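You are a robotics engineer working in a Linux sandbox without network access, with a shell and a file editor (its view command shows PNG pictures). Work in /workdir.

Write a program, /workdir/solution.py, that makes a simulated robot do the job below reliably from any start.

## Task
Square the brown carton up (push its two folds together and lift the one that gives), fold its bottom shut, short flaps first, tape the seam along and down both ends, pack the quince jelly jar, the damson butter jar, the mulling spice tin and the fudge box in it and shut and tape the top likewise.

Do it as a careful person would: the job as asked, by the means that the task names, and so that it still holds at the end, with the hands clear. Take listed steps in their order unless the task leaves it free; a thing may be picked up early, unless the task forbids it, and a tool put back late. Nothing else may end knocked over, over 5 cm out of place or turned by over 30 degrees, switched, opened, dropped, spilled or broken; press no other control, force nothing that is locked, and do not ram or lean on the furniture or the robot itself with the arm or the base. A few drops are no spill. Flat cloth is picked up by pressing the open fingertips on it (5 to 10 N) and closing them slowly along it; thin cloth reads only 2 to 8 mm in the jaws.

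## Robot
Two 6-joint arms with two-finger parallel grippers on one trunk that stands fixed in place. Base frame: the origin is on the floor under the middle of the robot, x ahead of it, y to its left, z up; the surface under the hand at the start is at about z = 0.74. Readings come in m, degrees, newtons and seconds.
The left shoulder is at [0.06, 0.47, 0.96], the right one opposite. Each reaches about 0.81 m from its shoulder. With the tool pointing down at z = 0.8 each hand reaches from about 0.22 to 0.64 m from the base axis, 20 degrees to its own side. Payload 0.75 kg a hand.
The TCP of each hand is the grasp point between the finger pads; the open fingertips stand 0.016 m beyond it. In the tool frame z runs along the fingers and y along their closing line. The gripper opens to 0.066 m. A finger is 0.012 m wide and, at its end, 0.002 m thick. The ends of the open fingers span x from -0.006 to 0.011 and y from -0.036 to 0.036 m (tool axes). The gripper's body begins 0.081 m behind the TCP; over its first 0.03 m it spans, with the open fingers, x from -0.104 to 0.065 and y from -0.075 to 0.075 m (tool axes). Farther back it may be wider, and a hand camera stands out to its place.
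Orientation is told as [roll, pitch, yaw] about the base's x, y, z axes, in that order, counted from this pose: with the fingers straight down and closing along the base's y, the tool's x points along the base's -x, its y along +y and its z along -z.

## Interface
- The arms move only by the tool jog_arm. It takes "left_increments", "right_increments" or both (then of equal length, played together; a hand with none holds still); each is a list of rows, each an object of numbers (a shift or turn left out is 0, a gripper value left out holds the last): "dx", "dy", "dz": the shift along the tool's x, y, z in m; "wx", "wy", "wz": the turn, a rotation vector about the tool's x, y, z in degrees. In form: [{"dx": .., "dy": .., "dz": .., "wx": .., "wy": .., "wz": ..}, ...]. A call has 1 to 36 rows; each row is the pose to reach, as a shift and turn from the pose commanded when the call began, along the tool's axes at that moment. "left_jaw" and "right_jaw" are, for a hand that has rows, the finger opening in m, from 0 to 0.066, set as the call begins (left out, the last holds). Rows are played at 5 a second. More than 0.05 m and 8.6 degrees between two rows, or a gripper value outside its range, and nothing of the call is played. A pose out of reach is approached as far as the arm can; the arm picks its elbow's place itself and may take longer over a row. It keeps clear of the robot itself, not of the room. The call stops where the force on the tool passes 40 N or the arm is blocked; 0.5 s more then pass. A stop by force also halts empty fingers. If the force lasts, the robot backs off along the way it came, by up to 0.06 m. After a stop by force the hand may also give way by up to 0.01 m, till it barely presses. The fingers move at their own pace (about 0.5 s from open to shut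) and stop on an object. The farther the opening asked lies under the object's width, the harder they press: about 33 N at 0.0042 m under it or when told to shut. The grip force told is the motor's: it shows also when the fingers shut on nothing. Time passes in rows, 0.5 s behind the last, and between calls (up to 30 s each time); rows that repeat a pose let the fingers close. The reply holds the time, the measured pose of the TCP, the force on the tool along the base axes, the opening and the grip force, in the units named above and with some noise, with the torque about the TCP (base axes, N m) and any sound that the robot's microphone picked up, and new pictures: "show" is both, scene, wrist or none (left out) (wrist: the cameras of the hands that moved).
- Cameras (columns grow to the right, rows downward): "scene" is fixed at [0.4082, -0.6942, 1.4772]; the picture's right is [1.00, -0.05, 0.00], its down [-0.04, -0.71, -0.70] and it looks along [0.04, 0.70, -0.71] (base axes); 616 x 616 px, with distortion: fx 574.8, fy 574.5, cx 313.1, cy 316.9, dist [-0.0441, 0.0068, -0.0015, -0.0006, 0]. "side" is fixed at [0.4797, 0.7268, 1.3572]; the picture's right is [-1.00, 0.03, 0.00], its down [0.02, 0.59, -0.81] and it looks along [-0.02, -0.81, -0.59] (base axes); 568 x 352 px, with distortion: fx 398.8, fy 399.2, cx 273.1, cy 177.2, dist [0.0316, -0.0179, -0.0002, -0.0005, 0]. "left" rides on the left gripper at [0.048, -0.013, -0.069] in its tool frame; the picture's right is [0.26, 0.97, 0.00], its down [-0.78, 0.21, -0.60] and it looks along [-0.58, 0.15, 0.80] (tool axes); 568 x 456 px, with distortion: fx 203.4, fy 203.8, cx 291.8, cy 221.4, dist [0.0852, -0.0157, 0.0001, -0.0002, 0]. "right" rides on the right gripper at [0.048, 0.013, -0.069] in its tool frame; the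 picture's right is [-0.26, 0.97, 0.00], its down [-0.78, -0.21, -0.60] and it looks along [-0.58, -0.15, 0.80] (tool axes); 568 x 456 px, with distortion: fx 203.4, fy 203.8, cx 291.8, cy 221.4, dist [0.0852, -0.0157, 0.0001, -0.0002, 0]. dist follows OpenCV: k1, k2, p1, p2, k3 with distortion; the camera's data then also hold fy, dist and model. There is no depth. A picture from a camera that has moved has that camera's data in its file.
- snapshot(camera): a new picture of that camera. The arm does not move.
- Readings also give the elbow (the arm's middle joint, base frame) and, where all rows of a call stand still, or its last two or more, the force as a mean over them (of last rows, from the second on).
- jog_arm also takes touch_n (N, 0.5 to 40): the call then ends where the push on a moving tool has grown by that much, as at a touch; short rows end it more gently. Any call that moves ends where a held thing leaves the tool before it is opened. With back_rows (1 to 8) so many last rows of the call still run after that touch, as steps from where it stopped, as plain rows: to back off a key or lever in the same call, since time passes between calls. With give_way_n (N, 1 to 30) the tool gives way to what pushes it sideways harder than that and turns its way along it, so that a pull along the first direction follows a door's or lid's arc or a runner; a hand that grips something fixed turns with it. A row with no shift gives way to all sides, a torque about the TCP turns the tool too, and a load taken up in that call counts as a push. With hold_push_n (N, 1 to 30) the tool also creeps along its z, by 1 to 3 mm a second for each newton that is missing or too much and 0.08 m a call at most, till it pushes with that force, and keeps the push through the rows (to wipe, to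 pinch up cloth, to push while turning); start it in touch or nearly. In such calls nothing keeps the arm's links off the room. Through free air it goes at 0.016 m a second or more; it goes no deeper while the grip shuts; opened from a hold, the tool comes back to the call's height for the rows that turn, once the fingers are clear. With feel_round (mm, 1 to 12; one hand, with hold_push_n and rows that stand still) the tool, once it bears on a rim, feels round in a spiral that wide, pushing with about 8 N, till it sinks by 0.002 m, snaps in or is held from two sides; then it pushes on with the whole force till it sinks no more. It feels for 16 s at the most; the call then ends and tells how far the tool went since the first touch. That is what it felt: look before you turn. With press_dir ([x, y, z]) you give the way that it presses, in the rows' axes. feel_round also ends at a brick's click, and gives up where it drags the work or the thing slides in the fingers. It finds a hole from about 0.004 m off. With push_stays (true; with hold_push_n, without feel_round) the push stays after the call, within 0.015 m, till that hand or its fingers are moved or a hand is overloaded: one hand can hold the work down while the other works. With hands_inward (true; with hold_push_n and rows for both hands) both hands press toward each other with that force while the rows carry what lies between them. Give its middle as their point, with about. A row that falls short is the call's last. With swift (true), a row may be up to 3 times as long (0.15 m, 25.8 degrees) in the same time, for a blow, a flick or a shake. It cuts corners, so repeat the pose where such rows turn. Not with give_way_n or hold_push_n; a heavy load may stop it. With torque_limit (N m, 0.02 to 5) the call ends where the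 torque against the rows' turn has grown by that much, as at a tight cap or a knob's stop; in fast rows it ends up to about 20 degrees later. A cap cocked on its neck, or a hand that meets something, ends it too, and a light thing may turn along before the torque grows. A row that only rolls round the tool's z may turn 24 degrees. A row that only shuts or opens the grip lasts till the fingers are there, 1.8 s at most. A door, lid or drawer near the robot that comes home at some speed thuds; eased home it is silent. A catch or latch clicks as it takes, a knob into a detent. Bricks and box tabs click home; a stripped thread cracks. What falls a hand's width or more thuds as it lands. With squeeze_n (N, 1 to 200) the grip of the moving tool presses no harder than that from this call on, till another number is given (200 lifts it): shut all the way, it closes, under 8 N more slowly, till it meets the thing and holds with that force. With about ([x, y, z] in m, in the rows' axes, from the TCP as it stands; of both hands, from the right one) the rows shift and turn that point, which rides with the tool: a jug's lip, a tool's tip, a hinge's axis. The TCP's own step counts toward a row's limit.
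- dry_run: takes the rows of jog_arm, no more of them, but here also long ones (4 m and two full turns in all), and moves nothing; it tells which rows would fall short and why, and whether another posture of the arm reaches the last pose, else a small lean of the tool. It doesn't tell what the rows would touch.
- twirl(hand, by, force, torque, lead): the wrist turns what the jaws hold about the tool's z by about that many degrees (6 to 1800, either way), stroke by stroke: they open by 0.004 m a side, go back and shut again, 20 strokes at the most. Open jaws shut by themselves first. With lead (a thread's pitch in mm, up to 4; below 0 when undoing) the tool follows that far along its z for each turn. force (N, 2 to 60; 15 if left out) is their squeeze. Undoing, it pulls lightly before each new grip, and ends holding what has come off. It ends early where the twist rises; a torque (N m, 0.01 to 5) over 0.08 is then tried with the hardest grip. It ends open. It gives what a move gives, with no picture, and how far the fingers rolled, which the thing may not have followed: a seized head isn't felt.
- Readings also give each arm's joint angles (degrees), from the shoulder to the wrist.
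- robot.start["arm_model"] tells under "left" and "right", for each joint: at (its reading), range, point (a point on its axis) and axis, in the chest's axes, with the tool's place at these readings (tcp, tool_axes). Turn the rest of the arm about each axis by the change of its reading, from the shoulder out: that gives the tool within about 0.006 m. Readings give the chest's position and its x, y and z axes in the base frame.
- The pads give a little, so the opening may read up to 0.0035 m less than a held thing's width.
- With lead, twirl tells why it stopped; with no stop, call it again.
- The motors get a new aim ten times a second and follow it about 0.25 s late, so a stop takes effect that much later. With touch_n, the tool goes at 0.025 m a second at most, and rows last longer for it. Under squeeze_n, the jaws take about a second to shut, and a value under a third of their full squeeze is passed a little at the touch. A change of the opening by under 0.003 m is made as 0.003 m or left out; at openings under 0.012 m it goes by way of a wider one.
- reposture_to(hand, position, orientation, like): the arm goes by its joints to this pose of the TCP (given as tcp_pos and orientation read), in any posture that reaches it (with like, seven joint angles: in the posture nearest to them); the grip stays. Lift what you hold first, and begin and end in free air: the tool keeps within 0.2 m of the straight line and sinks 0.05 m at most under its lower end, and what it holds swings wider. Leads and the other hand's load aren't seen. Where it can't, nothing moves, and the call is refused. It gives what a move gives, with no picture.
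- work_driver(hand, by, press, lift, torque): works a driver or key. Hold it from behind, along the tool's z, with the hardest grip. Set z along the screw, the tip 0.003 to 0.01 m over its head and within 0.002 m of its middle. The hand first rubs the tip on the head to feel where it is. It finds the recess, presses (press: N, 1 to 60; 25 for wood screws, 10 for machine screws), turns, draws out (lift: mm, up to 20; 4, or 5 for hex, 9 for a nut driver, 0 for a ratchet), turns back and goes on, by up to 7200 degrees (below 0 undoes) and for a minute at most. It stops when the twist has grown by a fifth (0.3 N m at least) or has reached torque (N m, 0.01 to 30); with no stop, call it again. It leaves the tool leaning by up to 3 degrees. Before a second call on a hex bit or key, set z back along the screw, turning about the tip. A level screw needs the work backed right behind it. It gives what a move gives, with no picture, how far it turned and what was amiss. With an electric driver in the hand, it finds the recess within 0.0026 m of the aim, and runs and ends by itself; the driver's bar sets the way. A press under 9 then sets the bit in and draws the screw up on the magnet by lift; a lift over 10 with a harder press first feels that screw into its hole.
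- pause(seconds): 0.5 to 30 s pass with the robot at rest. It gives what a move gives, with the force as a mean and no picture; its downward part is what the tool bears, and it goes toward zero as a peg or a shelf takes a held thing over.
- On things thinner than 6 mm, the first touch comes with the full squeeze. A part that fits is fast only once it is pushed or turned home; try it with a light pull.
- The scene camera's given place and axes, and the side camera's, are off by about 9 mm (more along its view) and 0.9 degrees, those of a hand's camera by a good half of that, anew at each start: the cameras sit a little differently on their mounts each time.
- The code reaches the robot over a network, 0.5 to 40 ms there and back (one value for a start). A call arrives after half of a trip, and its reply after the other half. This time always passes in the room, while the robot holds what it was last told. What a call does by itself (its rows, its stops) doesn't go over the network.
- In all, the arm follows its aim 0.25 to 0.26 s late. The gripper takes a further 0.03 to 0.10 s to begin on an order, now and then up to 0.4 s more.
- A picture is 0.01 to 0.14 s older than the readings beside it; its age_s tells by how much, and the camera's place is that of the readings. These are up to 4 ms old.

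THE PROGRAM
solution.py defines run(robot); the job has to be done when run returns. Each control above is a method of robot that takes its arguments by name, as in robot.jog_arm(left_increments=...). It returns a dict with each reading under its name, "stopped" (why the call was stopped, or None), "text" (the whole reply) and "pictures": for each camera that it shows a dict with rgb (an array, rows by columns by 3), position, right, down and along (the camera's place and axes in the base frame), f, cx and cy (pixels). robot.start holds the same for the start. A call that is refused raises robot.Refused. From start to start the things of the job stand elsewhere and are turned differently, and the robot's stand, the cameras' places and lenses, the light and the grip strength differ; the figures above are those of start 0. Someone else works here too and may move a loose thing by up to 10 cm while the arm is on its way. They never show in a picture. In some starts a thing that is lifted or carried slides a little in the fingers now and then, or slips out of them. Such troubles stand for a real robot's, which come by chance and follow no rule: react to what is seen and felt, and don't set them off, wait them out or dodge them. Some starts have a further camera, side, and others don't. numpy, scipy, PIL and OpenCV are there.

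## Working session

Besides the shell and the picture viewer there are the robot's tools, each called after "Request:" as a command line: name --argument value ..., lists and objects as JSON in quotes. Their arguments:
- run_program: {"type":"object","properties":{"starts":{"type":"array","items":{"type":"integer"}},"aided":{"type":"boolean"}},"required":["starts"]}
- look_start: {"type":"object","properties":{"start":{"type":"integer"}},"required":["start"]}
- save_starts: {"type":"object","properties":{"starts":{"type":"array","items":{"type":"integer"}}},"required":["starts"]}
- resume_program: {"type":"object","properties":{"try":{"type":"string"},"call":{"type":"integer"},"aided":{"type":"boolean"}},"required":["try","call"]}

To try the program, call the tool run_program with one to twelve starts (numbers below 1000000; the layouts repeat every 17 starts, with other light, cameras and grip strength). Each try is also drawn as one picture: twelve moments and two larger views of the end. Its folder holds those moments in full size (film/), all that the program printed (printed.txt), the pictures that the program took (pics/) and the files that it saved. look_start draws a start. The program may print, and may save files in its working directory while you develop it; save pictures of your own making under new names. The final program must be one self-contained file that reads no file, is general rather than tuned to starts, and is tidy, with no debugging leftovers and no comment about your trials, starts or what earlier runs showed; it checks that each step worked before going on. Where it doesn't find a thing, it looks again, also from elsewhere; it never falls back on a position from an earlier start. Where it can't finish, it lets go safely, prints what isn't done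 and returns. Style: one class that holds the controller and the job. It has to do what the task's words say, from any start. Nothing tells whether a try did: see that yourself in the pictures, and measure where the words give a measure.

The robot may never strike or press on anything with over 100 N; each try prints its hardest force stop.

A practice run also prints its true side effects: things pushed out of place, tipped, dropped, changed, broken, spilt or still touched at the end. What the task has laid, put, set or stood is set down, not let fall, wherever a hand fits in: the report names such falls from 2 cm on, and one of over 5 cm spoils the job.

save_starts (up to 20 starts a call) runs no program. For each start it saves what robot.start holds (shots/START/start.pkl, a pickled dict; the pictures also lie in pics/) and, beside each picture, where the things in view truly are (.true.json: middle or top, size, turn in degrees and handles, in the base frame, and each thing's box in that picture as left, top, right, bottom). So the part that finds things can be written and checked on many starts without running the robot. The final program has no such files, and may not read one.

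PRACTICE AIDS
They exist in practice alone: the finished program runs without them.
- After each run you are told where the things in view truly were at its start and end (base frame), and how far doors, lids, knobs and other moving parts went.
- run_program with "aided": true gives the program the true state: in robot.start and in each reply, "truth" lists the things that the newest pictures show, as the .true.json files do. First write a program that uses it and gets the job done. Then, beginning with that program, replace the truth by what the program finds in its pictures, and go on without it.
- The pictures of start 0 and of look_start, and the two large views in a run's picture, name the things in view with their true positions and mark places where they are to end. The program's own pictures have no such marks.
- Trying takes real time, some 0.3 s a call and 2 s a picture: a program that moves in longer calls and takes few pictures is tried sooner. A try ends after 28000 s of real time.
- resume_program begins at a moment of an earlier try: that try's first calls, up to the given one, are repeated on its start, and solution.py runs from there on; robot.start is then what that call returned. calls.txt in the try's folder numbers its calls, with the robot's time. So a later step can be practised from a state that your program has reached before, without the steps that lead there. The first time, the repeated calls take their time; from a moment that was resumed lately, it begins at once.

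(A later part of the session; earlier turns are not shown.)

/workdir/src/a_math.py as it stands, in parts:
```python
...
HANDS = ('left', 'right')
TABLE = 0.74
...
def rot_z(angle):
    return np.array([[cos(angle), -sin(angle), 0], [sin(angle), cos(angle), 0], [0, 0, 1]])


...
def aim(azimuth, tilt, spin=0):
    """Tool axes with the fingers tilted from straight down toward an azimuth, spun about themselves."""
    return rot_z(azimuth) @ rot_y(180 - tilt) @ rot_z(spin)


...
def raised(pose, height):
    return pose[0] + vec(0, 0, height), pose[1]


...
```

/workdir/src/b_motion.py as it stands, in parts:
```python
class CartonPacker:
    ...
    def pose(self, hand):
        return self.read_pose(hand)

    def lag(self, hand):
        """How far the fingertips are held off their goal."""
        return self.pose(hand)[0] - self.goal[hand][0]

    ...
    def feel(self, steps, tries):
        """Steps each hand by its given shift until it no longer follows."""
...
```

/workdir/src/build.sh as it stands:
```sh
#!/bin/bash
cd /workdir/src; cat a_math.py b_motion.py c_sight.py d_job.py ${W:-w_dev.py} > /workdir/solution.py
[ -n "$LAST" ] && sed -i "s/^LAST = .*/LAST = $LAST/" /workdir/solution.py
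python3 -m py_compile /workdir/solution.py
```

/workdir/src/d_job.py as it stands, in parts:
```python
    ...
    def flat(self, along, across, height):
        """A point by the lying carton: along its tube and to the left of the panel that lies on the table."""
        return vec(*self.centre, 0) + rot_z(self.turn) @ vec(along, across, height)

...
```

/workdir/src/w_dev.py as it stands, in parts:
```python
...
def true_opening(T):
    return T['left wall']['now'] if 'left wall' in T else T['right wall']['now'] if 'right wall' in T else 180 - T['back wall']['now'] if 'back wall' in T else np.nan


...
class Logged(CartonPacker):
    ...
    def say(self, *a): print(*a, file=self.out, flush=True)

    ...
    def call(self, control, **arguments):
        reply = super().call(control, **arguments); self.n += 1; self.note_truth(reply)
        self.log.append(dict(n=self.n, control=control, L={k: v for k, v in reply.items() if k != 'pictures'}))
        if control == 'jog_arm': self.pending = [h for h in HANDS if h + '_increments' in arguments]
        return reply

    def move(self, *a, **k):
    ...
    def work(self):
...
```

Request:
run_program --starts '[0,3,11,7]' --aided true

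```text
start 0: the program ran to its end; ended at 100 s after 125 calls; force stops 1, the hardest at 40 N; side effects: gift carton is still touched; gift carton right is still touched; gift carton left is still touched; picture: runs/036_start0/film.png
truly, at the start (base frame, m): brown carton middle [0.47, -0.14, 0.742], turned -90.0 degrees; quince jelly jar middle [0.616, 0.315, 0.784], turned -86.0 degrees; brown carton inside top [0.425, -0.14, 0.818], turned -90.0 degrees; damson butter jar middle [0.614, 0.225, 0.784], turned -86.0 degrees; mulling spice tin middle [0.516, 0.318, 0.773], turned -100.0 degrees; fudge box middle [0.514, 0.228, 0.766], turned -89.0 degrees; brown carton left bottom flap middle [0.385, -0.105, 0.748], turned to 0.0 degrees (shut 90.0, open 0.0); brown carton front bottom flap middle [0.381, -0.14, 0.742], turned to 0.0 degrees (shut 90.0, open 0.0); brown carton left wall middle [0.47, -0.105, 0.748], turned to 2.0 degrees (shut 90.0, open 0.0); brown carton back bottom flap middle [0.381, -0.29, 0.751], turned to 0.0 degrees (shut 90.0, open 0.0); brown carton left top flap middle [0.555, -0.105, 0.748], turned to 0.0 degrees (shut 90.0, open 0.0); brown carton front top flap middle [0.559, -0.14, 0.742], turned to 0.0 degrees (shut 90.0, open 0.0); brown carton back wall middle [0.47, -0.29, 0.751], turned to 178.0 degrees (shut 90.0, open 0.0); brown carton right bottom flap middle [0.385, -0.325, 0.744], turned to -0.0 degrees (shut 90.0, open 0.0); brown carton right wall middle [0.47, -0.325, 0.744], turned to 2.0 degrees (shut 90.0, open 0.0); brown carton back top flap middle [0.559, -0.29, 0.751], turned to 0.0 degrees (shut 90.0, open 0.0)
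truly, at the end (base frame, m): brown carton middle [0.496, -0.19, 0.742], turned -86.0 degrees; quince jelly jar middle [0.616, 0.315, 0.784], turned -86.0 degrees; brown carton inside top [0.452, -0.194, 0.818], turned -86.0 degrees; damson butter jar middle [0.614, 0.225, 0.784], turned -86.0 degrees; mulling spice tin middle [0.516, 0.318, 0.773], turned -100.0 degrees; fudge box middle [0.514, 0.228, 0.766], turned -89.0 degrees; brown carton left wall middle [0.493, -0.155, 0.748], turned to 2.0 degrees (shut 90.0, open 0.0); brown carton right wall middle [0.51, -0.375, 0.744], turned to 2.0 degrees (shut 90.0, open 0.0); brown carton left bottom flap middle [0.409, -0.162, 0.748], turned to 0.0 degrees (shut 90.0, open 0.0); brown carton right top flap middle [0.595, -0.369, 0.744], turned to -0.0 degrees (shut 90.0, open 0.0); brown carton back wall middle [0.507, -0.34, 0.751], turned to 178.0 degrees (shut 90.0, open 0.0); brown carton left top flap middle [0.578, -0.149, 0.748], turned to 0.0 degrees (shut 90.0, open 0.0); brown carton right bottom flap middle [0.425, -0.381, 0.744], turned to 0.0 degrees (shut 90.0, open 0.0); red tape gun middle [0.543, -0.572, 0.769], turned -13.0 degrees; brown carton front bottom flap middle [0.408, -0.197, 0.742], turned to 0.0 degrees (shut 90.0, open 0.0); brown carton back top flap middle [0.596, -0.333, 0.751], turned to 0.0 degrees (shut 90.0, open 0.0)
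truly, parts that move: brown carton left bottom flap turns from 90 (shut) to 0 (open) degrees: 0 at the start, 0 to 0 on the way, 0 at the end; brown carton front bottom flap turns from 90 (shut) to 0 (open) degrees: 0 at the start, 0 to 0 on the way, 0 at the end; brown carton left wall turns from 90 (shut) to 0 (open) degrees: 2 at the start, 2 to 5.7 on the way, 2 at the end; brown carton back bottom flap turns from 90 (shut) to 0 (open) degrees: 0 at the start, 0 to 0 on the way, 0 at the end; brown carton left top flap turns from 90 (shut) to 0 (open) degrees: 0 at the start, 0 to 0 on the way, 0 at the end; brown carton front top flap turns from 90 (shut) to 0 (open) degrees: 0 at the start, 0 to 0 on the way, 0 at the end; brown carton back wall turns from 90 (shut) to 0 (open) degrees: 178 at the start, 174.3 to 178 on the way, 178 at the end; brown carton right bottom flap turns from 90 (shut) to 0 (open) degrees: -0 at the start, -0 to -0 on the way, 0 at the end
L t45 s0 dz0 (2.3)  R t27 dz0 (0.3) j0.0 th0=2.0 z=0.7487,0.7423 [(2.0, 1, -14), (2.0, 3, -14)]
L t45 s0 dz0 (2.9)  R t27 dz2 (1.3) j0.0 th0=2.0 z=0.7489,0.7426 [(2.0, 1, -14), (2.0, 4, -14)]
L t45 s0 dz0 (1.3)  R t27 dz4 (2.8) j0.0 th0=2.0 z=0.7486,0.7424 [(2.0, 2, -13), (2.0, 4, -13)]
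L t45 s0 dz0 (2.0)  R t27 dz6 (4.5) j0.0 th0=2.0 z=0.7485,0.7425 [(2.0, 0, 1), (2.0, 0, 0)]
L t33 s90 dz0 (0.0)  R t27 dz-1 (0.4) j0.0 th0=2.0 z=0.7417,0.7422 [(2.8, 1, -16), (5.7, 2, -16)]

start 3: the program ran to its end; ended at 176 s after 202 calls; force stops 0; side effects: none; picture: runs/036_start3/film.png
truly, at the start (base frame, m): brown carton middle [0.37, -0.19, 0.742], turned -90.0 degrees; quince jelly jar middle [0.373, 0.185, 0.784], turned 82.0 degrees; brown carton inside top [0.325, -0.19, 0.818], turned -90.0 degrees; damson butter jar middle [0.395, 0.272, 0.784], turned 82.0 degrees; mulling spice tin middle [0.47, 0.161, 0.773], turned 68.0 degrees; fudge box middle [0.492, 0.248, 0.766], turned 79.0 degrees; brown carton left bottom flap middle [0.285, -0.155, 0.748], turned to 0.0 degrees (shut 90.0, open 0.0); brown carton left wall middle [0.37, -0.155, 0.748], turned to 2.0 degrees (shut 90.0, open 0.0); brown carton front bottom flap middle [0.281, -0.19, 0.742], turned to 0.0 degrees (shut 90.0, open 0.0); preserves board middle [0.432, 0.216, 0.744], turned 76.0 degrees; brown carton left top flap middle [0.455, -0.155, 0.748], turned to 0.0 degrees (shut 90.0, open 0.0); brown carton front top flap middle [0.459, -0.19, 0.742], turned to 0.0 degrees (shut 90.0, open 0.0); brown carton back bottom flap middle [0.281, -0.34, 0.751], turned to 0.0 degrees (shut 90.0, open 0.0); brown carton back wall middle [0.37, -0.34, 0.751], turned to 178.0 degrees (shut 90.0, open 0.0); brown carton back top flap middle [0.459, -0.34, 0.751], turned to 0.0 degrees (shut 90.0, open 0.0); carton leaflet middle [0.688, -0.175, 0.873], turned -90.0 degrees
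truly, at the end (base frame, m): brown carton middle [0.371, -0.226, 0.742], turned -88.0 degrees; quince jelly jar middle [0.373, 0.185, 0.784], turned 82.0 degrees; brown carton inside top [0.327, -0.228, 0.818], turned -88.0 degrees; damson butter jar middle [0.395, 0.272, 0.784], turned 82.0 degrees; mulling spice tin middle [0.47, 0.161, 0.773], turned 68.0 degrees; fudge box middle [0.492, 0.248, 0.766], turned 79.0 degrees; brown carton right wall middle [0.378, -0.412, 0.744], turned to 2.0 degrees (shut 90.0, open 0.0); brown carton left wall middle [0.37, -0.191, 0.748], turned to 2.0 degrees (shut 90.0, open 0.0); brown carton right top flap middle [0.463, -0.408, 0.744], turned to 0.0 degrees (shut 90.0, open 0.0); brown carton back wall middle [0.377, -0.376, 0.751], turned to 178.0 degrees (shut 90.0, open 0.0); brown carton right bottom flap middle [0.293, -0.414, 0.744], turned to 0.0 degrees (shut 90.0, open 0.0); brown carton left top flap middle [0.455, -0.188, 0.748], turned to 0.0 degrees (shut 90.0, open 0.0); brown carton left bottom flap middle [0.285, -0.194, 0.748], turned to 0.0 degrees (shut 90.0, open 0.0); red tape gun middle [0.424, -0.631, 0.769], turned -7.0 degrees; brown carton back top flap middle [0.465, -0.373, 0.751], turned to 0.0 degrees (shut 90.0, open 0.0); brown carton back bottom flap middle [0.288, -0.379, 0.751], turned to 0.0 degrees (shut 90.0, open 0.0)
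truly, parts that move: brown carton left bottom flap turns from 90 (shut) to 0 (open) degrees: 0 at the start, 0 to 0 on the way, 0 at the end; brown carton left wall turns from 90 (shut) to 0 (open) degrees: 2 at the start, 2 to 11.4 on the way, 2 at the end; brown carton front bottom flap turns from 90 (shut) to 0 (open) degrees: 0 at the start, 0 to 0 on the way, 0 at the end; brown carton left top flap turns from 90 (shut) to 0 (open) degrees: 0 at the start, 0 to 0 on the way, 0 at the end; brown carton front top flap turns from 90 (shut) to 0 (open) degrees: 0 at the start, 0 to 0 on the way, 0 at the end; brown carton back bottom flap turns from 90 (shut) to 0 (open) degrees: 0 at the start, 0 to 0 on the way, 0 at the end; brown carton back wall turns from 90 (shut) to 0 (open) degrees: 178 at the start, 168.6 to 178 on the way, 178 at the end; brown carton back top flap turns from 90 (shut) to 0 (open) degrees: 0 at the start, 0 to 0 on the way, 0 at the end
L t45 s0 dz0 (1.6)  R t27 dz0 (0.8) j0.0 th0=2.0 z=0.7471,0.7408 [(2.0, 1, -11), (2.0, 4, -12)]
L t45 s0 dz0 (2.1)  R t27 dz2 (0.8) j0.0 th0=2.0 z=0.7473,0.7407 [(2.0, 2, -12), (2.0, 4, -12)]
L t45 s0 dz0 (2.1)  R t27 dz4 (3.1) j0.0 th0=2.0 z=0.7469,0.7407 [(2.0, 2, -11), (2.0, 4, -12)]
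L t45 s0 dz0 (1.8)  R t27 dz6 (5.0) j0.0 th0=2.0 z=0.7468,0.7407 [(2.0, 0, -2), (2.0, 0, -1)]
L t33 s90 dz0 (0.6)  R t27 dz-1 (0.6) j0.0 th0=2.0 z=0.7399,0.7406 [(5.5, 0, -12), (11.0, 0, -12)]
L t33 s90 dz2 (2.5)  R t27 dz-1 (0.4) j0.0 th0=2.0 z=0.7400,0.7409 [(5.7, 0, -13), (11.4, 0, -12)]
L t30 s0 dz-1 (0.3)  R t27 dz-1 (0.7) j0.0 th0=2.0 z=0.7442,0.7407 [(2.0, 1, -12), (2.0, 4, -13)]
L t33 s90 dz1 (2.2)  R t27 dz1 (2.2) j0.0 th0=2.0 z=0.7406,0.7405 [(6.5, 0, -13), (11.2, 0, -12)]
L t33 s90 dz1 (0.5)  R t27 dz3 (3.2) j0.0 th0=2.0 z=0.7404,0.7406 [(5.8, 0, -13), (10.3, 1, -12)]
L t33 s90 dz1 (0.2)  R t27 dz5 (6.4) j0.0 th0=2.0 z=0.7407,0.7407 [(2.0, 0, -2), (2.0, 0, -2)]

start 11: the program ran to its end; ended at 168 s after 204 calls; force stops 0; side effects: gift carton is still touched; gift carton left is still touched; picture: runs/036_start11/film.png
truly, at the start (base frame, m): brown carton middle [0.42, -0.04, 0.742], turned -90.0 degrees; quince jelly jar middle [0.421, 0.304, 0.784], turned 176.0 degrees; brown carton inside top [0.375, -0.04, 0.818], turned -90.0 degrees; damson butter jar middle [0.333, 0.32, 0.784], turned 176.0 degrees; mulling spice tin middle [0.439, 0.402, 0.773], turned 162.0 degrees; fudge box middle [0.351, 0.418, 0.766], turned 173.0 degrees; brown carton left bottom flap middle [0.335, -0.005, 0.748], turned to 0.0 degrees (shut 90.0, open 0.0); brown carton front bottom flap middle [0.331, -0.04, 0.742], turned to 0.0 degrees (shut 90.0, open 0.0); brown carton left wall middle [0.42, -0.005, 0.748], turned to 2.0 degrees (shut 90.0, open 0.0); preserves board middle [0.386, 0.361, 0.744], turned 170.0 degrees; brown carton back bottom flap middle [0.331, -0.19, 0.751], turned to 0.0 degrees (shut 90.0, open 0.0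); brown carton left top flap middle [0.505, -0.005, 0.748], turned to 0.0 degrees (shut 90.0, open 0.0); brown carton back wall middle [0.42, -0.19, 0.751], turned to 178.0 degrees (shut 90.0, open 0.0); brown carton front top flap middle [0.509, -0.04, 0.742], turned to 0.0 degrees (shut 90.0, open 0.0); brown carton right bottom flap middle [0.335, -0.225, 0.744], turned to -0.0 degrees (shut 90.0, open 0.0); brown carton right wall middle [0.42, -0.225, 0.744], turned to 2.0 degrees (shut 90.0, open 0.0)
truly, at the end (base frame, m): brown carton middle [0.431, -0.246, 0.742], turned -78.0 degrees; quince jelly jar middle [0.421, 0.304, 0.784], turned 176.0 degrees; brown carton inside top [0.387, -0.255, 0.818], turned -78.0 degrees; damson butter jar middle [0.333, 0.32, 0.784], turned 176.0 degrees; mulling spice tin middle [0.439, 0.402, 0.773], turned 162.0 degrees; fudge box middle [0.351, 0.418, 0.766], turned 173.0 degrees; brown carton right wall middle [0.468, -0.427, 0.744], turned to 2.0 degrees (shut 90.0, open 0.0); brown carton left wall middle [0.424, -0.211, 0.748], turned to 2.0 degrees (shut 90.0, open 0.0); red tape gun middle [0.53, -0.538, 0.769], turned -9.0 degrees; brown carton back wall middle [0.461, -0.393, 0.751], turned to 178.0 degrees (shut 90.0, open 0.0); brown carton right top flap middle [0.551, -0.41, 0.744], turned to 0.0 degrees (shut 90.0, open 0.0); brown carton right bottom flap middle [0.385, -0.444, 0.744], turned to -0.0 degrees (shut 90.0, open 0.0); brown carton left top flap middle [0.507, -0.194, 0.748], turned to 0.0 degrees (shut 90.0, open 0.0); brown carton left bottom flap middle [0.341, -0.229, 0.748], turned to 0.0 degrees (shut 90.0, open 0.0); brown carton back top flap middle [0.548, -0.375, 0.751], turned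 to 0.0 degrees (shut 90.0, open 0.0); brown carton back bottom flap middle [0.374, -0.411, 0.751], turned to 0.0 degrees (shut 90.0, open 0.0)
truly, parts that move: brown carton left bottom flap turns from 90 (shut) to 0 (open) degrees: 0 at the start, 0 to 0 on the way, 0 at the end; brown carton front bottom flap turns from 90 (shut) to 0 (open) degrees: 0 at the start, 0 to 0 on the way, 0 at the end; brown carton left wall turns from 90 (shut) to 0 (open) degrees: 2 at the start, 2 to 2 on the way, 2 at the end; brown carton back bottom flap turns from 90 (shut) to 0 (open) degrees: 0 at the start, 0 to 0 on the way, 0 at the end; brown carton left top flap turns from 90 (shut) to 0 (open) degrees: 0 at the start, 0 to 0 on the way, 0 at the end; brown carton back wall turns from 90 (shut) to 0 (open) degrees: 178 at the start, 178 to 178 on the way, 178 at the end; brown carton front top flap turns from 90 (shut) to 0 (open) degrees: 0 at the start, 0 to 0 on the way, 0 at the end; brown carton right bottom flap turns from 90 (shut) to 0 (open) degrees: -0 at the start, -0 to -0 on the way, -0 at the end
L t45 s0 dz0 (3.8)  R t27 dz0 (0.5) j0.0 th0=2.0 z=0.7429,0.7555 [(2.0, 0, -1), (2.0, 0, -2)]
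L t45 s0 dz0 (3.9)  R t27 dz2 (1.7) j0.0 th0=2.0 z=0.7432,0.7570 [(2.0, 0, -1), (2.0, 0, -1)]
L t45 s0 dz0 (4.6)  R t27 dz4 (7.3) j0.0 th0=2.0 z=0.7433,0.7640 [(2.0, 0, -1), (2.0, 0, -1)]
L t45 s0 dz0 (5.0)  R t27 dz6 (6.3) j0.0 th0=2.0 z=0.7439,0.7630 [(2.0, 0, -1), (2.0, 0, -1)]
L t33 s90 dz0 (0.5)  R t27 dz-1 (-0.2) j0.0 th0=2.0 z=0.7417,0.7656 [(2.0, 0, -1), (2.0, 0, -1)]
L t33 s90 dz2 (2.6)  R t27 dz-1 (-1.6) j0.0 th0=2.0 z=0.7425,0.7663 [(2.0, 0, -2), (2.0, 0, -1)]
L t30 s0 dz-1 (0.5)  R t27 dz-1 (-0.7) j0.0 th0=2.0 z=0.7461,0.7645 [(2.0, 0, -2), (2.0, 0, -2)]

start 7: the program ran to its end; ended at 163 s after 186 calls; force stops 0; side effects: none; picture: runs/036_start7/film.png
truly, at the start (base frame, m): brown carton middle [0.47, -0.09, 0.742], turned -90.0 degrees; quince jelly jar middle [0.573, 0.348, 0.784], turned -101.0 degrees; brown carton inside top [0.425, -0.09, 0.818], turned -90.0 degrees; damson butter jar middle [0.547, 0.262, 0.784], turned -101.0 degrees; mulling spice tin middle [0.477, 0.376, 0.773], turned -115.0 degrees; fudge box middle [0.452, 0.29, 0.766], turned -104.0 degrees; brown carton left bottom flap middle [0.385, -0.055, 0.748], turned to 0.0 degrees (shut 90.0, open 0.0); brown carton front bottom flap middle [0.381, -0.09, 0.742], turned to 0.0 degrees (shut 90.0, open 0.0); brown carton left wall middle [0.47, -0.055, 0.748], turned to 2.0 degrees (shut 90.0, open 0.0); brown carton back bottom flap middle [0.381, -0.24, 0.751], turned to 0.0 degrees (shut 90.0, open 0.0); preserves board middle [0.512, 0.319, 0.744], turned -107.0 degrees; brown carton back wall middle [0.47, -0.24, 0.751], turned to 178.0 degrees (shut 90.0, open 0.0); brown carton left top flap middle [0.555, -0.055, 0.748], turned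 to 0.0 degrees (shut 90.0, open 0.0); brown carton right bottom flap middle [0.385, -0.275, 0.744], turned to -0.0 degrees (shut 90.0, open 0.0); brown carton front top flap middle [0.559, -0.09, 0.742], turned to 0.0 degrees (shut 90.0, open 0.0); brown carton right wall middle [0.47, -0.275, 0.744], turned to 2.0 degrees (shut 90.0, open 0.0)
truly, at the end (base frame, m): brown carton middle [0.5, -0.189, 0.742], turned -77.0 degrees; quince jelly jar middle [0.573, 0.348, 0.784], turned -101.0 degrees; brown carton inside top [0.457, -0.199, 0.818], turned -77.0 degrees; damson butter jar middle [0.547, 0.262, 0.784], turned -101.0 degrees; mulling spice tin middle [0.477, 0.376, 0.773], turned -115.0 degrees; fudge box middle [0.452, 0.29, 0.766], turned -104.0 degrees; red tape gun middle [0.601, -0.488, 0.769], turned 4.0 degrees; brown carton left wall middle [0.492, -0.155, 0.748], turned to 2.0 degrees (shut 90.0, open 0.0); brown carton right wall middle [0.542, -0.369, 0.744], turned to 2.0 degrees (shut 90.0, open 0.0); brown carton right bottom flap middle [0.459, -0.388, 0.744], turned to -0.0 degrees (shut 90.0, open 0.0); brown carton left bottom flap middle [0.41, -0.174, 0.748], turned to 0.0 degrees (shut 90.0, open 0.0); brown carton left top flap middle [0.575, -0.136, 0.748], turned to 0.0 degrees (shut 90.0, open 0.0); brown carton back wall middle [0.534, -0.335, 0.751], turned to 178.0 degrees (shut 90.0, open 0.0); brown carton back bottom flap middle [0.448, -0.355, 0.751], turned to 0.0 degrees (shut 90.0, open 0.0); brown carton front bottom flap middle [0.414, -0.209, 0.742], turned to 0.0 degrees (shut 90.0, open 0.0); brown carton front top flap middle [0.587, -0.169, 0.742], turned to 0.0 degrees (shut 90.0, open 0.0)
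truly, parts that move: brown carton left bottom flap turns from 90 (shut) to 0 (open) degrees: 0 at the start, 0 to 0 on the way, 0 at the end; brown carton front bottom flap turns from 90 (shut) to 0 (open) degrees: 0 at the start, 0 to 0 on the way, 0 at the end; brown carton left wall turns from 90 (shut) to 0 (open) degrees: 2 at the start, 2 to 2.6 on the way, 2 at the end; brown carton back bottom flap turns from 90 (shut) to 0 (open) degrees: 0 at the start, 0 to 0 on the way, 0 at the end; brown carton back wall turns from 90 (shut) to 0 (open) degrees: 178 at the start, 177.4 to 178 on the way, 178 at the end; brown carton left top flap turns from 90 (shut) to 0 (open) degrees: 0 at the start, 0 to 0 on the way, 0 at the end; brown carton right bottom flap turns from 90 (shut) to 0 (open) degrees: -0 at the start, -0 to -0 on the way, -0 at the end; brown carton front top flap turns from 90 (shut) to 0 (open) degrees: 0 at the start, 0 to 0 on the way, 0 at the end
L t45 s0 dz0 (3.8)  R t27 dz0 (2.1) j0.0 th0=2.0 z=0.7469,0.7583 [(2.0, 0, -1), (2.0, 0, -1)]
L t45 s0 dz0 (1.6)  R t27 dz2 (1.2) j0.0 th0=2.0 z=0.7480,0.7489 [(2.0, 2, -12), (2.0, 4, -12)]
L t45 s0 dz0 (3.1)  R t27 dz4 (2.7) j0.0 th0=2.0 z=0.7482,0.7489 [(2.0, 2, -15), (2.0, 4, -15)]
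L t45 s0 dz0 (2.6)  R t27 dz6 (4.4) j0.0 th0=2.0 z=0.7483,0.7490 [(2.0, 0, -1), (2.0, 0, 0)]
L t33 s90 dz0 (0.1)  R t27 dz-1 (-1.9) j0.0 th0=2.0 z=0.7446,0.7494 [(2.0, 3, -12), (2.0, 5, -12)]
L t33 s90 dz2 (2.3)  R t27 dz-1 (-1.5) j0.0 th0=2.0 z=0.7447,0.7491 [(2.0, 3, -11), (2.0, 5, -12)]
L t30 s0 dz-1 (-0.5)  R t27 dz-1 (-1.4) j0.0 th0=2.0 z=0.7481,0.7489 [(2.0, 1, -12), (2.0, 3, -12)]
L t33 s90 dz1 (2.4)  R t27 dz1 (1.7) j0.0 th0=2.0 z=0.7444,0.7489 [(2.6, 2, -14), (2.6, 4, -14)]
L t33 s90 dz1 (2.5)  R t27 dz3 (2.4) j0.0 th0=2.0 z=0.7442,0.7486 [(2.0, 2, -12), (2.0, 4, -12)]
L t33 s90 dz1 (-0.2)  R t27 dz5 (3.3) j0.0 th0=2.0 z=0.7442,0.7488 [(2.0, 2, -12), (2.0, 5, -12)]
```

```bash
cd /workdir/runs; sed -n 4,14p 036_start11/out.txt | cut -c1-170; echo; grep -n "" 036_start7/out.txt | sed -n 78,98p | cut -c1-170; tail -22 036_start0/out.txt | head -8 | cut -c1-220
```

```text
=== 1 square the carton up call=11 t=5.1 W=30
[13] trial:942 t=10.0 C(420,-40,742) y-90 t0 th2 |l e=[1 0 1] F=[-9  7  7] w=0 |r e=[0 1 0] F=[-10  -2   4] w=0
[14] trial:943 t=10.7 C(420,-40,742) y-90 t0 th2 |l e=[1 0 1] F=[-8  7  6] w=0 |r e=[1 2 4] F=[-14   0  13] w=0
[15] trial:944 t=11.4 C(420,-40,742) y-90 t0 th2 |l e=[ 1 -1  1] F=[-7  6  6] w=0 |r e=[2 3 5] F=[-14  -1  13] w=0
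[16] trial:944 t=12.2 C(420,-40,742) y-90 t0 th2 |l e=[1 0 1] F=[-8  6  7] w=0 |r e=[4 3 8] F=[-13  -3  18] w=0
[17] trial:944 t=12.9 C(420,-40,742) y-90 t0 th2 |l e=[ 1 -1  2] F=[-7  5  8] w=0
[18] trial:944 t=13.6 C(420,-40,742) y-90 t0 th2 |l e=[ 1 -1  3] F=[-10   9  11] w=0
[19] trial:944 t=14.4 C(420,-40,742) y-90 t0 th2 |l e=[ 3 -2  7] F=[-13  12  16] w=0
[20] trial:946 t=15.3 C(420,-40,742) y-90 t0 th2 |l e=[ 1 -1  3] F=[-6  6  3] w=0 |r e=[ 2 -1  2] F=[-6 -1 -5] w=0
[21] trial:948 t=16.0 C(420,-40,742) y-90 t0 th2 |l e=[1 1 1] F=[-8  8  7] w=0 |r e=[2 0 3] F=[-6 -2 -1] w=0
[22] trial:948 t=16.8 C(420,-40,742) y-90 t0 th2 |l e=[1 0 1] F=[-9  8  7] w=0 |r e=[2 0 4] F=[-8 -3  1] w=0

78:[90] trial:944 t=76.2 C(487,-158,742) y-85 t0 th2 |l e=[0 1 1] F=[-12  12   6] w=0 |r e=[3 1 5] F=[-14   3  10] w=0
79:[91] trial:944 t=76.9 C(487,-158,742) y-85 t0 th2 |l e=[1 0 5] F=[-10  12   8] w=0
80:[92] trial:946 t=77.9 C(487,-158,742) y-85 t0 th2 |l e=[0 1 2] F=[-14  16   4] w=0 |r e=[3 0 2] F=[-7  0 -2] w=0
81:[93] trial:948 t=78.7 C(487,-158,742) y-85 t0 th2 |l e=[1 2 2] F=[-14  16   5] w=0 |r e=[ 3 -1  2] F=[ 6 -2 -5] w=0
82:[94] trial:948 t=79.4 C(487,-158,742) y-85 t0 th2 |l e=[0 2 2] F=[-14  15   5] w=0 |r e=[2 1 0] F=[15 -2 -6] w=0
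83:[95] trial:948 t=80.2 C(487,-157,742) y-85 t0 th2 |l e=[1 2 1] F=[-15  17   5] w=0 |r e=[ 2 -2 -1] F=[16 -3 -8] w=0
84:[96] trial:948 t=80.9 C(488,-158,742) y-85 t0 th2 |l e=[2 5 0] F=[-17  20   6] w=0 |r e=[ 3 -6 -1] F=[14 -5 -6] w=0
85:[97] trial:948 t=81.7 C(490,-159,743) y-85 t0 th2 |l e=[4 8 0] F=[-18  24   8] w=0 |r e=[  4 -11  -1] F=[15 -9 -8] w=0
86:[98] trial:953 t=82.6 C(490,-159,747) y-85 t3 th2 |r e=[  3 -12  -2] F=[15 -8 -8] w=0
87:[99] trial:953 t=83.5 C(490,-159,751) y-85 t5 th2 |r e=[  3 -12  -2] F=[14 -8 -8] w=0
88:[100] trial:956 t=85.7 C(487,-164,742) y-84 t0 th2 |r e=[ 0 -1 -3] F=[-2  1 -7] w=0
89:[101] trial:957 t=86.6 C(487,-164,742) y-84 t0 th2 |l e=[-1  0 -1] F=[ 15 -17  -6] w=0
90:[103] trial:942 t=87.4 C(487,-164,742) y-84 t0 th2 |l e=[ 0  1 -2] F=[ 16 -15  -7] w=0 |r e=[ 1  0 -1] F=[-12   3   1] w=0
91:[104] trial:943 t=88.2 C(487,-164,742) y-84 t0 th2 |l e=[0 2 3] F=[ 1 -1  3] w=0 |r e=[3 0 2] F=[-13   4   6] w=0
92:[105] trial:944 t=88.9 C(487,-164,742) y-84 t0 th2 |l e=[-1  3 -1] F=[-9 10  5] w=0 |r e=[3 1 2] F=[-12   2   5] w=0
93:[106] trial:944 t=89.6 C(487,-164,742) y-84 t0 th2 |l e=[-1  2  0] F=[-10  11   5] w=0 |r e=[3 1 2] F=[-12   2   6] w=0
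94:[107] trial:944 t=90.4 C(487,-164,742) y-84 t0 th2 |l e=[0 2 1] F=[-13  13   6] w=0 |r e=[3 0 5] F=[-13   3  10] w=0
95:[108] trial:944 t=91.1 C(487,-164,742) y-84 t0 th2 |l e=[1 0 5] F=[-13  14   8] w=0
96:[109] trial:946 t=92.0 C(487,-164,742) y-84 t0 th2 |l e=[1 2 1] F=[-14  16   5] w=0 |r e=[ 3 -2  2] F=[-9  1 -2] w=0
97:[110] trial:948 t=92.8 C(487,-164,742) y-84 t0 th2 |l e=[1 2 1] F=[-15  15   4] w=0 |r e=[ 4 -2  2] F=[15 -3 -5] w=0
98:[111] trial:948 t=93.5 C(487,-164,742) y-84 t0 th2 |l e=[1 2 1] F=[-15  16   4] w=0 |r e=[ 2 -1  0] F=[10 -2 -6] w=0
[117] trial:948 t=96.7 C(489,-186,742) y-85 t0 th2 |l e=[-1  2  2] F=[-17  20   5] w=0 |r e=[ 3 -2  1] F=[15 -5 -4] w=0
[118] trial:948 t=97.4 C(489,-186,742) y-85 t0 th2 |l e=[-1  2  2] F=[-18  22   5] w=0 |r e=[ 2 -3  1] F=[13 -5 -5] w=0
[119] trial:948 t=98.1 C(490,-189,742) y-85 t0 th2 |l e=[0 3 1] F=[-19  24   6] w=0 |r e=[ 2 -5  1] F=[13 -6 -5] w=0
[120] trial:948 t=98.9 C(492,-189,742) y-85 t0 th2 |l e=[2 6 1] F=[-21  29   8] w=0 |r e=[ 3 -9  1] F=[14 -9 -6] w=0
[121] trial:948 t=100.0 C(496,-190,742) y-86 t0 th2 |l e=[0 0 0] F=[ 1 -3 -1] w=0 |r e=[0 0 0] F=[ 1 -1  0] w=0 STOP stopped in row 1 (left hand): the force on the tool passed its limit at 40 N (the readings
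=== FAILED Traceback (most recent call last):
  File "solution.py", line 856, in work
    steps[i][1]()
```

```bash
cd /workdir/runs; for s in 0 3 7 11; do sed -n 2,3p 036_start$s/out.txt | cut -c1-100; done; cat ../src/guns.json; ls 036_start11/film 036_start11/pics | head -40
```

```text
[1] survey:304 t=3.0 C(470,-140,742) y-90 t0 th2 |l e=[0 0 7] F=[  9 -12   5] w=66 |r e=[ 0 -1  2] F
   gun [0.543, -0.572, 0.769] -13.0 0
[1] survey:304 t=2.4 C(370,-190,742) y-90 t0 th2 |l e=[0 0 7] F=[ 10 -13   6] w=66 |r e=[ 0 -1  4] F
   gun [0.424, -0.631, 0.769] -7.0 0
[1] survey:304 t=3.0 C(470,-90,742) y-90 t0 th2 |l e=[ 0 -1  9] F=[-5  8 -4] w=66 |r e=[1 0 4] F=[9 
   gun [0.497, -0.436, 0.769] -11.0 0
[1] survey:304 t=3.6 C(420,-40,742) y-90 t0 th2 |l e=[0 0 7] F=[-5  8 -3] w=66 |r e=[ 0 -1  3] F=[10
   gun [0.445, -0.382, 0.769] -7.0 0
{"0": [0.543, -0.572, -13], "1": [0.472, -0.578, 21], "2": [0.519, -0.603, -27], "3": [0.416, -0.614, -13], "4": [0.427, -0.459, 17], "5": [0.471, -0.565, -13], "6": [0.448, -0.558, -35], "7": [0.496, -0.399, -7], "8": [0.51, -0.555, -6], "9": [0.496, -0.504, 27], "10": [0.454, -0.727, -25], "11": [0.457, -0.353, -4], "12": [0.433, -0.591, -11], "13": [0.462, -0.628, -11], "14": [0.505, -0.639, -1], "15": [0.449, -0.486, -18], "16": [0.462, -0.556, -5]}036_start11/film:
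00_0s.png
01_5s.png
02_16s.png
03_33s.png
04_49s.png
05_66s.png
06_77s.png
07_93s.png
08_110s.png
09_130s.png
10_153s.png
11_168s.png

036_start11/pics:
000_left.json
000_left.png
000_right.json
000_right.png
000_scene.json
000_scene.png
000_side.json
000_side.png
005_left.json
005_left.png
006_right.json
006_right.png
007_side.json
007_side.png
008_scene.json
008_scene.png
009_left.json
009_left.png
010_scene.json
010_scene.png
011_right.json
011_right.png
012_scene.json
012_scene.png
013_right.json
```

View /workdir/runs/036_start11/film.png

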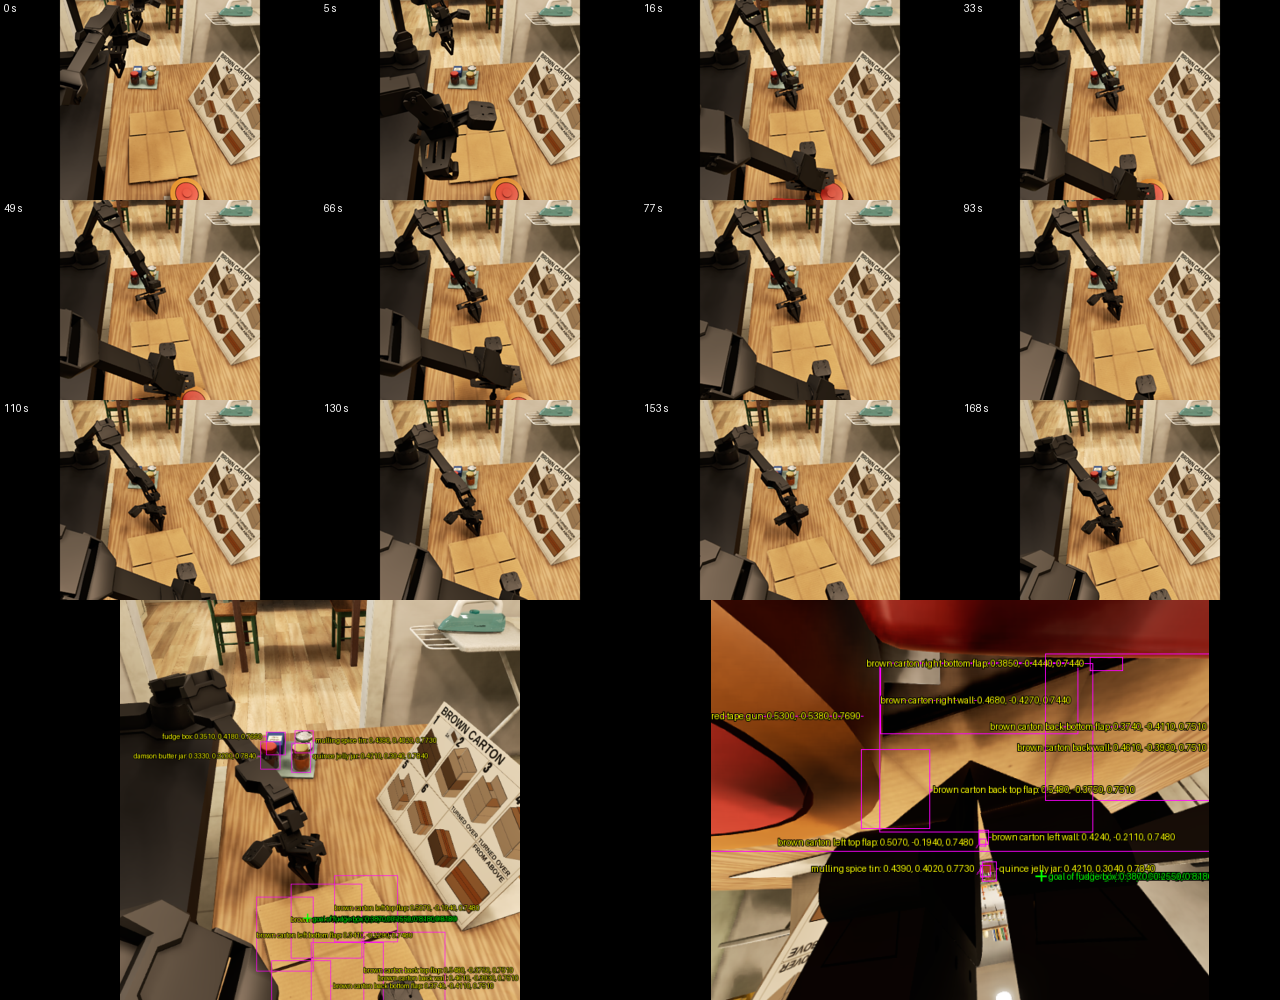

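```bash
cd /workdir/src; cat > x_pop.py <<'E'


class Pop(Aided):
    def quick(self):
        self.call('snapshot', camera='right'); c = self.T['brown carton']
        self.centre, self.turn, self.opening = np.array(c['centre'][:2]), c['yaw'] + 90, true_opening(self.T)

    def trial(self, lt, lj, ldz, press):
        self.quick(); turn = self.turn; along, inward, up = rot_z(turn).T
        lf, rf = self.flat(-0.025, 0.113, TABLE), self.flat(-0.025, -0.263, TABLE)
        la, ra = aim(turn - 80, lt, 90), aim(turn + 90, 20)
        lf = lf + la[:, 1] * np.sign(la[2, 1]) * lj / 2
        self.move(left=(lf + 0.016 * inward + 0.08 * up, la), right=(rf - 0.018 * inward + 0.08 * up, ra), left_jaw=lj, right_jaw=0.02, swing=True)
        self.move(left=raised(self.goal['left'], -0.064), right=raised(self.goal['right'], -0.062))
        self.feel({h: -0.004 * up for h in HANDS}, 12)
        zl, zr = self.pose('left')[0][2], self.pose('right')[0][2]
        self.move(left=(self.pose('left')[0] - 0.018 * inward + ldz * up / 1000, la), right=(self.pose('right')[0] + 0.012 * inward + 0.001 * up, ra), step=0.01)
        self.move(left=(self.goal['left'][0] + 0.002 * inward, la))
        for _ in range(12):
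            self.move(right=(self.goal['right'][0] + 0.005 * inward, ra))
            if self.lag('right') @ inward < -press: break
        dl, dr = self.pose('left')[0][2] - zl, self.pose('right')[0][2] - zr
        p = self.goal['right'][0]; res = []
        for k in (0.015, 0.03):
            self.move(right=(p + k * up + k * 0.1 * inward, ra), step=0.008)
            res.append((true_opening(self.T), self.T['brown carton']['tilt'], round(1000 * self.lag('right') @ inward)))
        self.say('RES', f'L t{lt} j{lj} dz{ldz} ({dl*1000:.1f}) R ({dr*1000:.1f}) z={zl:.4f},{zr:.4f} FL={np.linalg.norm(self.reading["left_wrist_force"]):.0f}', res)
        self.move(right=[(p, ra), (p - 0.025 * inward, ra), (p - 0.025 * inward + 0.06 * up, ra)], step=0.012)
        self.move(left=(self.goal['left'][0] + 0.015 * inward + 0.05 * up, la))

    def square_up(self):
        for a in ((41, 0.0, 0, .010), (41, 0.0, 2, .010), (35, 0.066, 1.5, .010), (41, 0.0, 0, .02)): self.trial(*a)


def run(robot):
    Pop(robot).work()
E
W="w_dev.py x_pop.py" LAST=1 bash build.sh
```

```text
(no output)
```

Request:
run_program --starts '[7,2,5,6,8,9,12,13,15,16]' --aided true

```text
start 7: the program ran to its end; ended at 11 s after 17 calls; force stops 0; side effects: none; picture: runs/037_start7/film.png
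truly, at the start (base frame, m): brown carton middle [0.47, -0.09, 0.742], turned -90.0 degrees; quince jelly jar middle [0.573, 0.348, 0.784], turned -101.0 degrees; brown carton inside top [0.425, -0.09, 0.818], turned -90.0 degrees; damson butter jar middle [0.547, 0.262, 0.784], turned -101.0 degrees; mulling spice tin middle [0.477, 0.376, 0.773], turned -115.0 degrees; fudge box middle [0.452, 0.29, 0.766], turned -104.0 degrees; brown carton left bottom flap middle [0.385, -0.055, 0.748], turned to 0.0 degrees (shut 90.0, open 0.0); brown carton front bottom flap middle [0.381, -0.09, 0.742], turned to 0.0 degrees (shut 90.0, open 0.0); brown carton left wall middle [0.47, -0.055, 0.748], turned to 2.0 degrees (shut 90.0, open 0.0); brown carton back bottom flap middle [0.381, -0.24, 0.751], turned to 0.0 degrees (shut 90.0, open 0.0); preserves board middle [0.512, 0.319, 0.744], turned -107.0 degrees; brown carton back wall middle [0.47, -0.24, 0.751], turned to 178.0 degrees (shut 90.0, open 0.0); brown carton left top flap middle [0.555, -0.055, 0.748], turned to 0.0 degrees (shut 90.0, open 0.0); brown carton right bottom flap middle [0.385, -0.275, 0.744], turned to -0.0 degrees (shut 90.0, open 0.0); brown carton front top flap middle [0.559, -0.09, 0.742], turned to 0.0 degrees (shut 90.0, open 0.0); brown carton right wall middle [0.47, -0.275, 0.744], turned to 2.0 degrees (shut 90.0, open 0.0)
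truly, at the end (base frame, m): brown carton middle [0.47, -0.09, 0.742], turned -90.0 degrees; quince jelly jar middle [0.573, 0.348, 0.784], turned -101.0 degrees; brown carton inside top [0.425, -0.09, 0.818], turned -90.0 degrees; damson butter jar middle [0.547, 0.262, 0.784], turned -101.0 degrees; mulling spice tin middle [0.477, 0.376, 0.773], turned -115.0 degrees; fudge box middle [0.452, 0.29, 0.766], turned -104.0 degrees; red tape gun middle [0.497, -0.436, 0.769], turned -11.0 degrees; brown carton left wall middle [0.47, -0.055, 0.748], turned to 2.0 degrees (shut 90.0, open 0.0); brown carton right wall middle [0.47, -0.275, 0.744], turned to 2.0 degrees (shut 90.0, open 0.0); brown carton left bottom flap middle [0.385, -0.055, 0.748], turned to 0.0 degrees (shut 90.0, open 0.0); brown carton right bottom flap middle [0.385, -0.275, 0.744], turned to -0.0 degrees (shut 90.0, open 0.0); brown carton back wall middle [0.47, -0.24, 0.751], turned to 178.0 degrees (shut 90.0, open 0.0); brown carton front bottom flap middle [0.381, -0.09, 0.742], turned to 0.0 degrees (shut 90.0, open 0.0); brown carton back bottom flap middle [0.381, -0.24, 0.751], turned to 0.0 degrees (shut 90.0, open 0.0); brown carton left top flap middle [0.555, -0.055, 0.748], turned to 0.0 degrees (shut 90.0, open 0.0); brown carton right top flap middle [0.555, -0.275, 0.744], turned to -0.0 degrees (shut 90.0, open 0.0)
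truly, parts that move: brown carton left bottom flap turns from 90 (shut) to 0 (open) degrees: 0 at the start, 0 to 0 on the way, 0 at the end; brown carton front bottom flap turns from 90 (shut) to 0 (open) degrees: 0 at the start, 0 to 0 on the way, 0 at the end; brown carton left wall turns from 90 (shut) to 0 (open) degrees: 2 at the start, 2 to 2 on the way, 2 at the end; brown carton back bottom flap turns from 90 (shut) to 0 (open) degrees: 0 at the start, 0 to 0 on the way, 0 at the end; brown carton back wall turns from 90 (shut) to 0 (open) degrees: 178 at the start, 178 to 178 on the way, 178 at the end; brown carton left top flap turns from 90 (shut) to 0 (open) degrees: 0 at the start, 0 to 0 on the way, 0 at the end; brown carton right bottom flap turns from 90 (shut) to 0 (open) degrees: -0 at the start, -0 to -0 on the way, -0 at the end; brown carton front top flap turns from 90 (shut) to 0 (open) degrees: 0 at the start, 0 to 0 on the way, 0 at the end

start 2: the program ran to its end; ended at 82 s after 92 calls; force stops 0; side effects: none; picture: runs/037_start2/film.png
truly, at the start (base frame, m): brown carton middle [0.47, -0.19, 0.742], turned -90.0 degrees; quince jelly jar middle [0.487, 0.152, 0.784], turned 154.0 degrees; brown carton inside top [0.425, -0.19, 0.818], turned -90.0 degrees; damson butter jar middle [0.41, 0.199, 0.784], turned 154.0 degrees; mulling spice tin middle [0.54, 0.237, 0.773], turned 140.0 degrees; fudge box middle [0.463, 0.284, 0.766], turned 151.0 degrees; preserves board middle [0.475, 0.218, 0.744], turned 148.0 degrees; brown carton left bottom flap middle [0.385, -0.155, 0.748], turned to 0.0 degrees (shut 90.0, open 0.0); brown carton front bottom flap middle [0.381, -0.19, 0.742], turned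 to 0.0 degrees (shut 90.0, open 0.0); brown carton left wall middle [0.47, -0.155, 0.748], turned to 2.0 degrees (shut 90.0, open 0.0); brown carton back bottom flap middle [0.381, -0.34, 0.751], turned to 0.0 degrees (shut 90.0, open 0.0); brown carton right bottom flap middle [0.385, -0.375, 0.744], turned to -0.0 degrees (shut 90.0, open 0.0); brown carton back wall middle [0.47, -0.34, 0.751], turned to 178.0 degrees (shut 90.0, open 0.0); brown carton left top flap middle [0.555, -0.155, 0.748], turned to 0.0 degrees (shut 90.0, open 0.0); brown carton front top flap middle [0.559, -0.19, 0.742], turned to 0.0 degrees (shut 90.0, open 0.0); brown carton right wall middle [0.47, -0.375, 0.744], turned to 2.0 degrees (shut 90.0, open 0.0)
truly, at the end (base frame, m): brown carton middle [0.47, -0.16, 0.742], turned -93.0 degrees; quince jelly jar middle [0.487, 0.152, 0.784], turned 154.0 degrees; brown carton inside top [0.425, -0.157, 0.819], turned -93.0 degrees; damson butter jar middle [0.41, 0.199, 0.784], turned 154.0 degrees; mulling spice tin middle [0.54, 0.237, 0.773], turned 140.0 degrees; fudge box middle [0.463, 0.284, 0.766], turned 151.0 degrees; brown carton left wall middle [0.472, -0.125, 0.748], turned to 2.0 degrees (shut 90.0, open 0.0); brown carton right wall middle [0.46, -0.345, 0.744], turned to 2.0 degrees (shut 90.0, open 0.0); brown carton left bottom flap middle [0.387, -0.12, 0.748], turned to 0.1 degrees (shut 90.0, open 0.0); brown carton right bottom flap middle [0.376, -0.34, 0.744], turned to 0.1 degrees (shut 90.0, open 0.0); brown carton back wall middle [0.462, -0.309, 0.751], turned to 178.0 degrees (shut 90.0, open 0.0); brown carton left top flap middle [0.557, -0.129, 0.748], turned to 0.1 degrees (shut 90.0, open 0.0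); brown carton right top flap middle [0.545, -0.349, 0.744], turned to 0.1 degrees (shut 90.0, open 0.0); brown carton front bottom flap middle [0.381, -0.155, 0.742], turned to 0.3 degrees (shut 90.0, open 0.0); brown carton back bottom flap middle [0.374, -0.305, 0.751], turned to 0.2 degrees (shut 90.0, open 0.0); brown carton back top flap middle [0.551, -0.314, 0.751], turned to 0.2 degrees (shut 90.0, open 0.0)
truly, parts that move: brown carton left bottom flap turns from 90 (shut) to 0 (open) degrees: 0 at the start, 0 to 0.1 on the way, 0.1 at the end; brown carton front bottom flap turns from 90 (shut) to 0 (open) degrees: 0 at the start, 0 to 0.3 on the way, 0.3 at the end; brown carton left wall turns from 90 (shut) to 0 (open) degrees: 2 at the start, 2 to 2 on the way, 2 at the end; brown carton back bottom flap turns from 90 (shut) to 0 (open) degrees: 0 at the start, 0 to 0.2 on the way, 0.2 at the end; brown carton right bottom flap turns from 90 (shut) to 0 (open) degrees: -0 at the start, -0 to 0.2 on the way, 0.1 at the end; brown carton back wall turns from 90 (shut) to 0 (open) degrees: 178 at the start, 178 to 178 on the way, 178 at the end; brown carton left top flap turns from 90 (shut) to 0 (open) degrees: 0 at the start, 0 to 0.1 on the way, 0.1 at the end; brown carton front top flap turns from 90 (shut) to 0 (open) degrees: 0 at the start, 0 to 0 on the way, -0 at the end

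start 5: the program ran to its end; ended at 11 s after 17 calls; force stops 0; side effects: none; picture: runs/037_start5/film.png
truly, at the start (base frame, m): brown carton middle [0.42, -0.14, 0.742], turned -90.0 degrees; quince jelly jar middle [0.538, 0.287, 0.784], turned -96.0 degrees; brown carton inside top [0.375, -0.14, 0.818], turned -90.0 degrees; damson butter jar middle [0.519, 0.199, 0.784], turned -96.0 degrees; mulling spice tin middle [0.44, 0.308, 0.773], turned -110.0 degrees; fudge box middle [0.421, 0.22, 0.766], turned -99.0 degrees; brown carton left bottom flap middle [0.335, -0.105, 0.748], turned to 0.0 degrees (shut 90.0, open 0.0); brown carton front bottom flap middle [0.331, -0.14, 0.742], turned to 0.0 degrees (shut 90.0, open 0.0); brown carton left wall middle [0.42, -0.105, 0.748], turned to 2.0 degrees (shut 90.0, open 0.0); brown carton left top flap middle [0.505, -0.105, 0.748], turned to 0.0 degrees (shut 90.0, open 0.0); brown carton front top flap middle [0.509, -0.14, 0.742], turned to 0.0 degrees (shut 90.0, open 0.0); brown carton back bottom flap middle [0.331, -0.29, 0.751], turned to 0.0 degrees (shut 90.0, open 0.0); brown carton back wall middle [0.42, -0.29, 0.751], turned to 178.0 degrees (shut 90.0, open 0.0); brown carton right bottom flap middle [0.335, -0.325, 0.744], turned to -0.0 degrees (shut 90.0, open 0.0); preserves board middle [0.48, 0.254, 0.744], turned -102.0 degrees; brown carton back top flap middle [0.509, -0.29, 0.751], turned to 0.0 degrees (shut 90.0, open 0.0)
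truly, at the end (base frame, m): brown carton middle [0.42, -0.14, 0.742], turned -90.0 degrees; quince jelly jar middle [0.538, 0.287, 0.784], turned -96.0 degrees; brown carton inside top [0.375, -0.14, 0.818], turned -90.0 degrees; damson butter jar middle [0.519, 0.199, 0.784], turned -96.0 degrees; mulling spice tin middle [0.44, 0.308, 0.773], turned -110.0 degrees; fudge box middle [0.421, 0.22, 0.766], turned -99.0 degrees; red tape gun middle [0.442, -0.509, 0.769], turned 3.0 degrees; brown carton right wall middle [0.42, -0.325, 0.744], turned to 2.0 degrees (shut 90.0, open 0.0); brown carton left wall middle [0.42, -0.105, 0.748], turned to 2.0 degrees (shut 90.0, open 0.0); brown carton right bottom flap middle [0.335, -0.325, 0.744], turned to -0.0 degrees (shut 90.0, open 0.0); brown carton left bottom flap middle [0.335, -0.105, 0.748], turned to 0.0 degrees (shut 90.0, open 0.0); brown carton back wall middle [0.42, -0.29, 0.751], turned to 178.0 degrees (shut 90.0, open 0.0); brown carton right top flap middle [0.505, -0.325, 0.744], turned to -0.0 degrees (shut 90.0, open 0.0); brown carton back bottom flap middle [0.331, -0.29, 0.751], turned to 0.0 degrees (shut 90.0, open 0.0); brown carton left top flap middle [0.505, -0.105, 0.748], turned to 0.0 degrees (shut 90.0, open 0.0); brown carton front bottom flap middle [0.331, -0.14, 0.742], turned to 0.0 degrees (shut 90.0, open 0.0)
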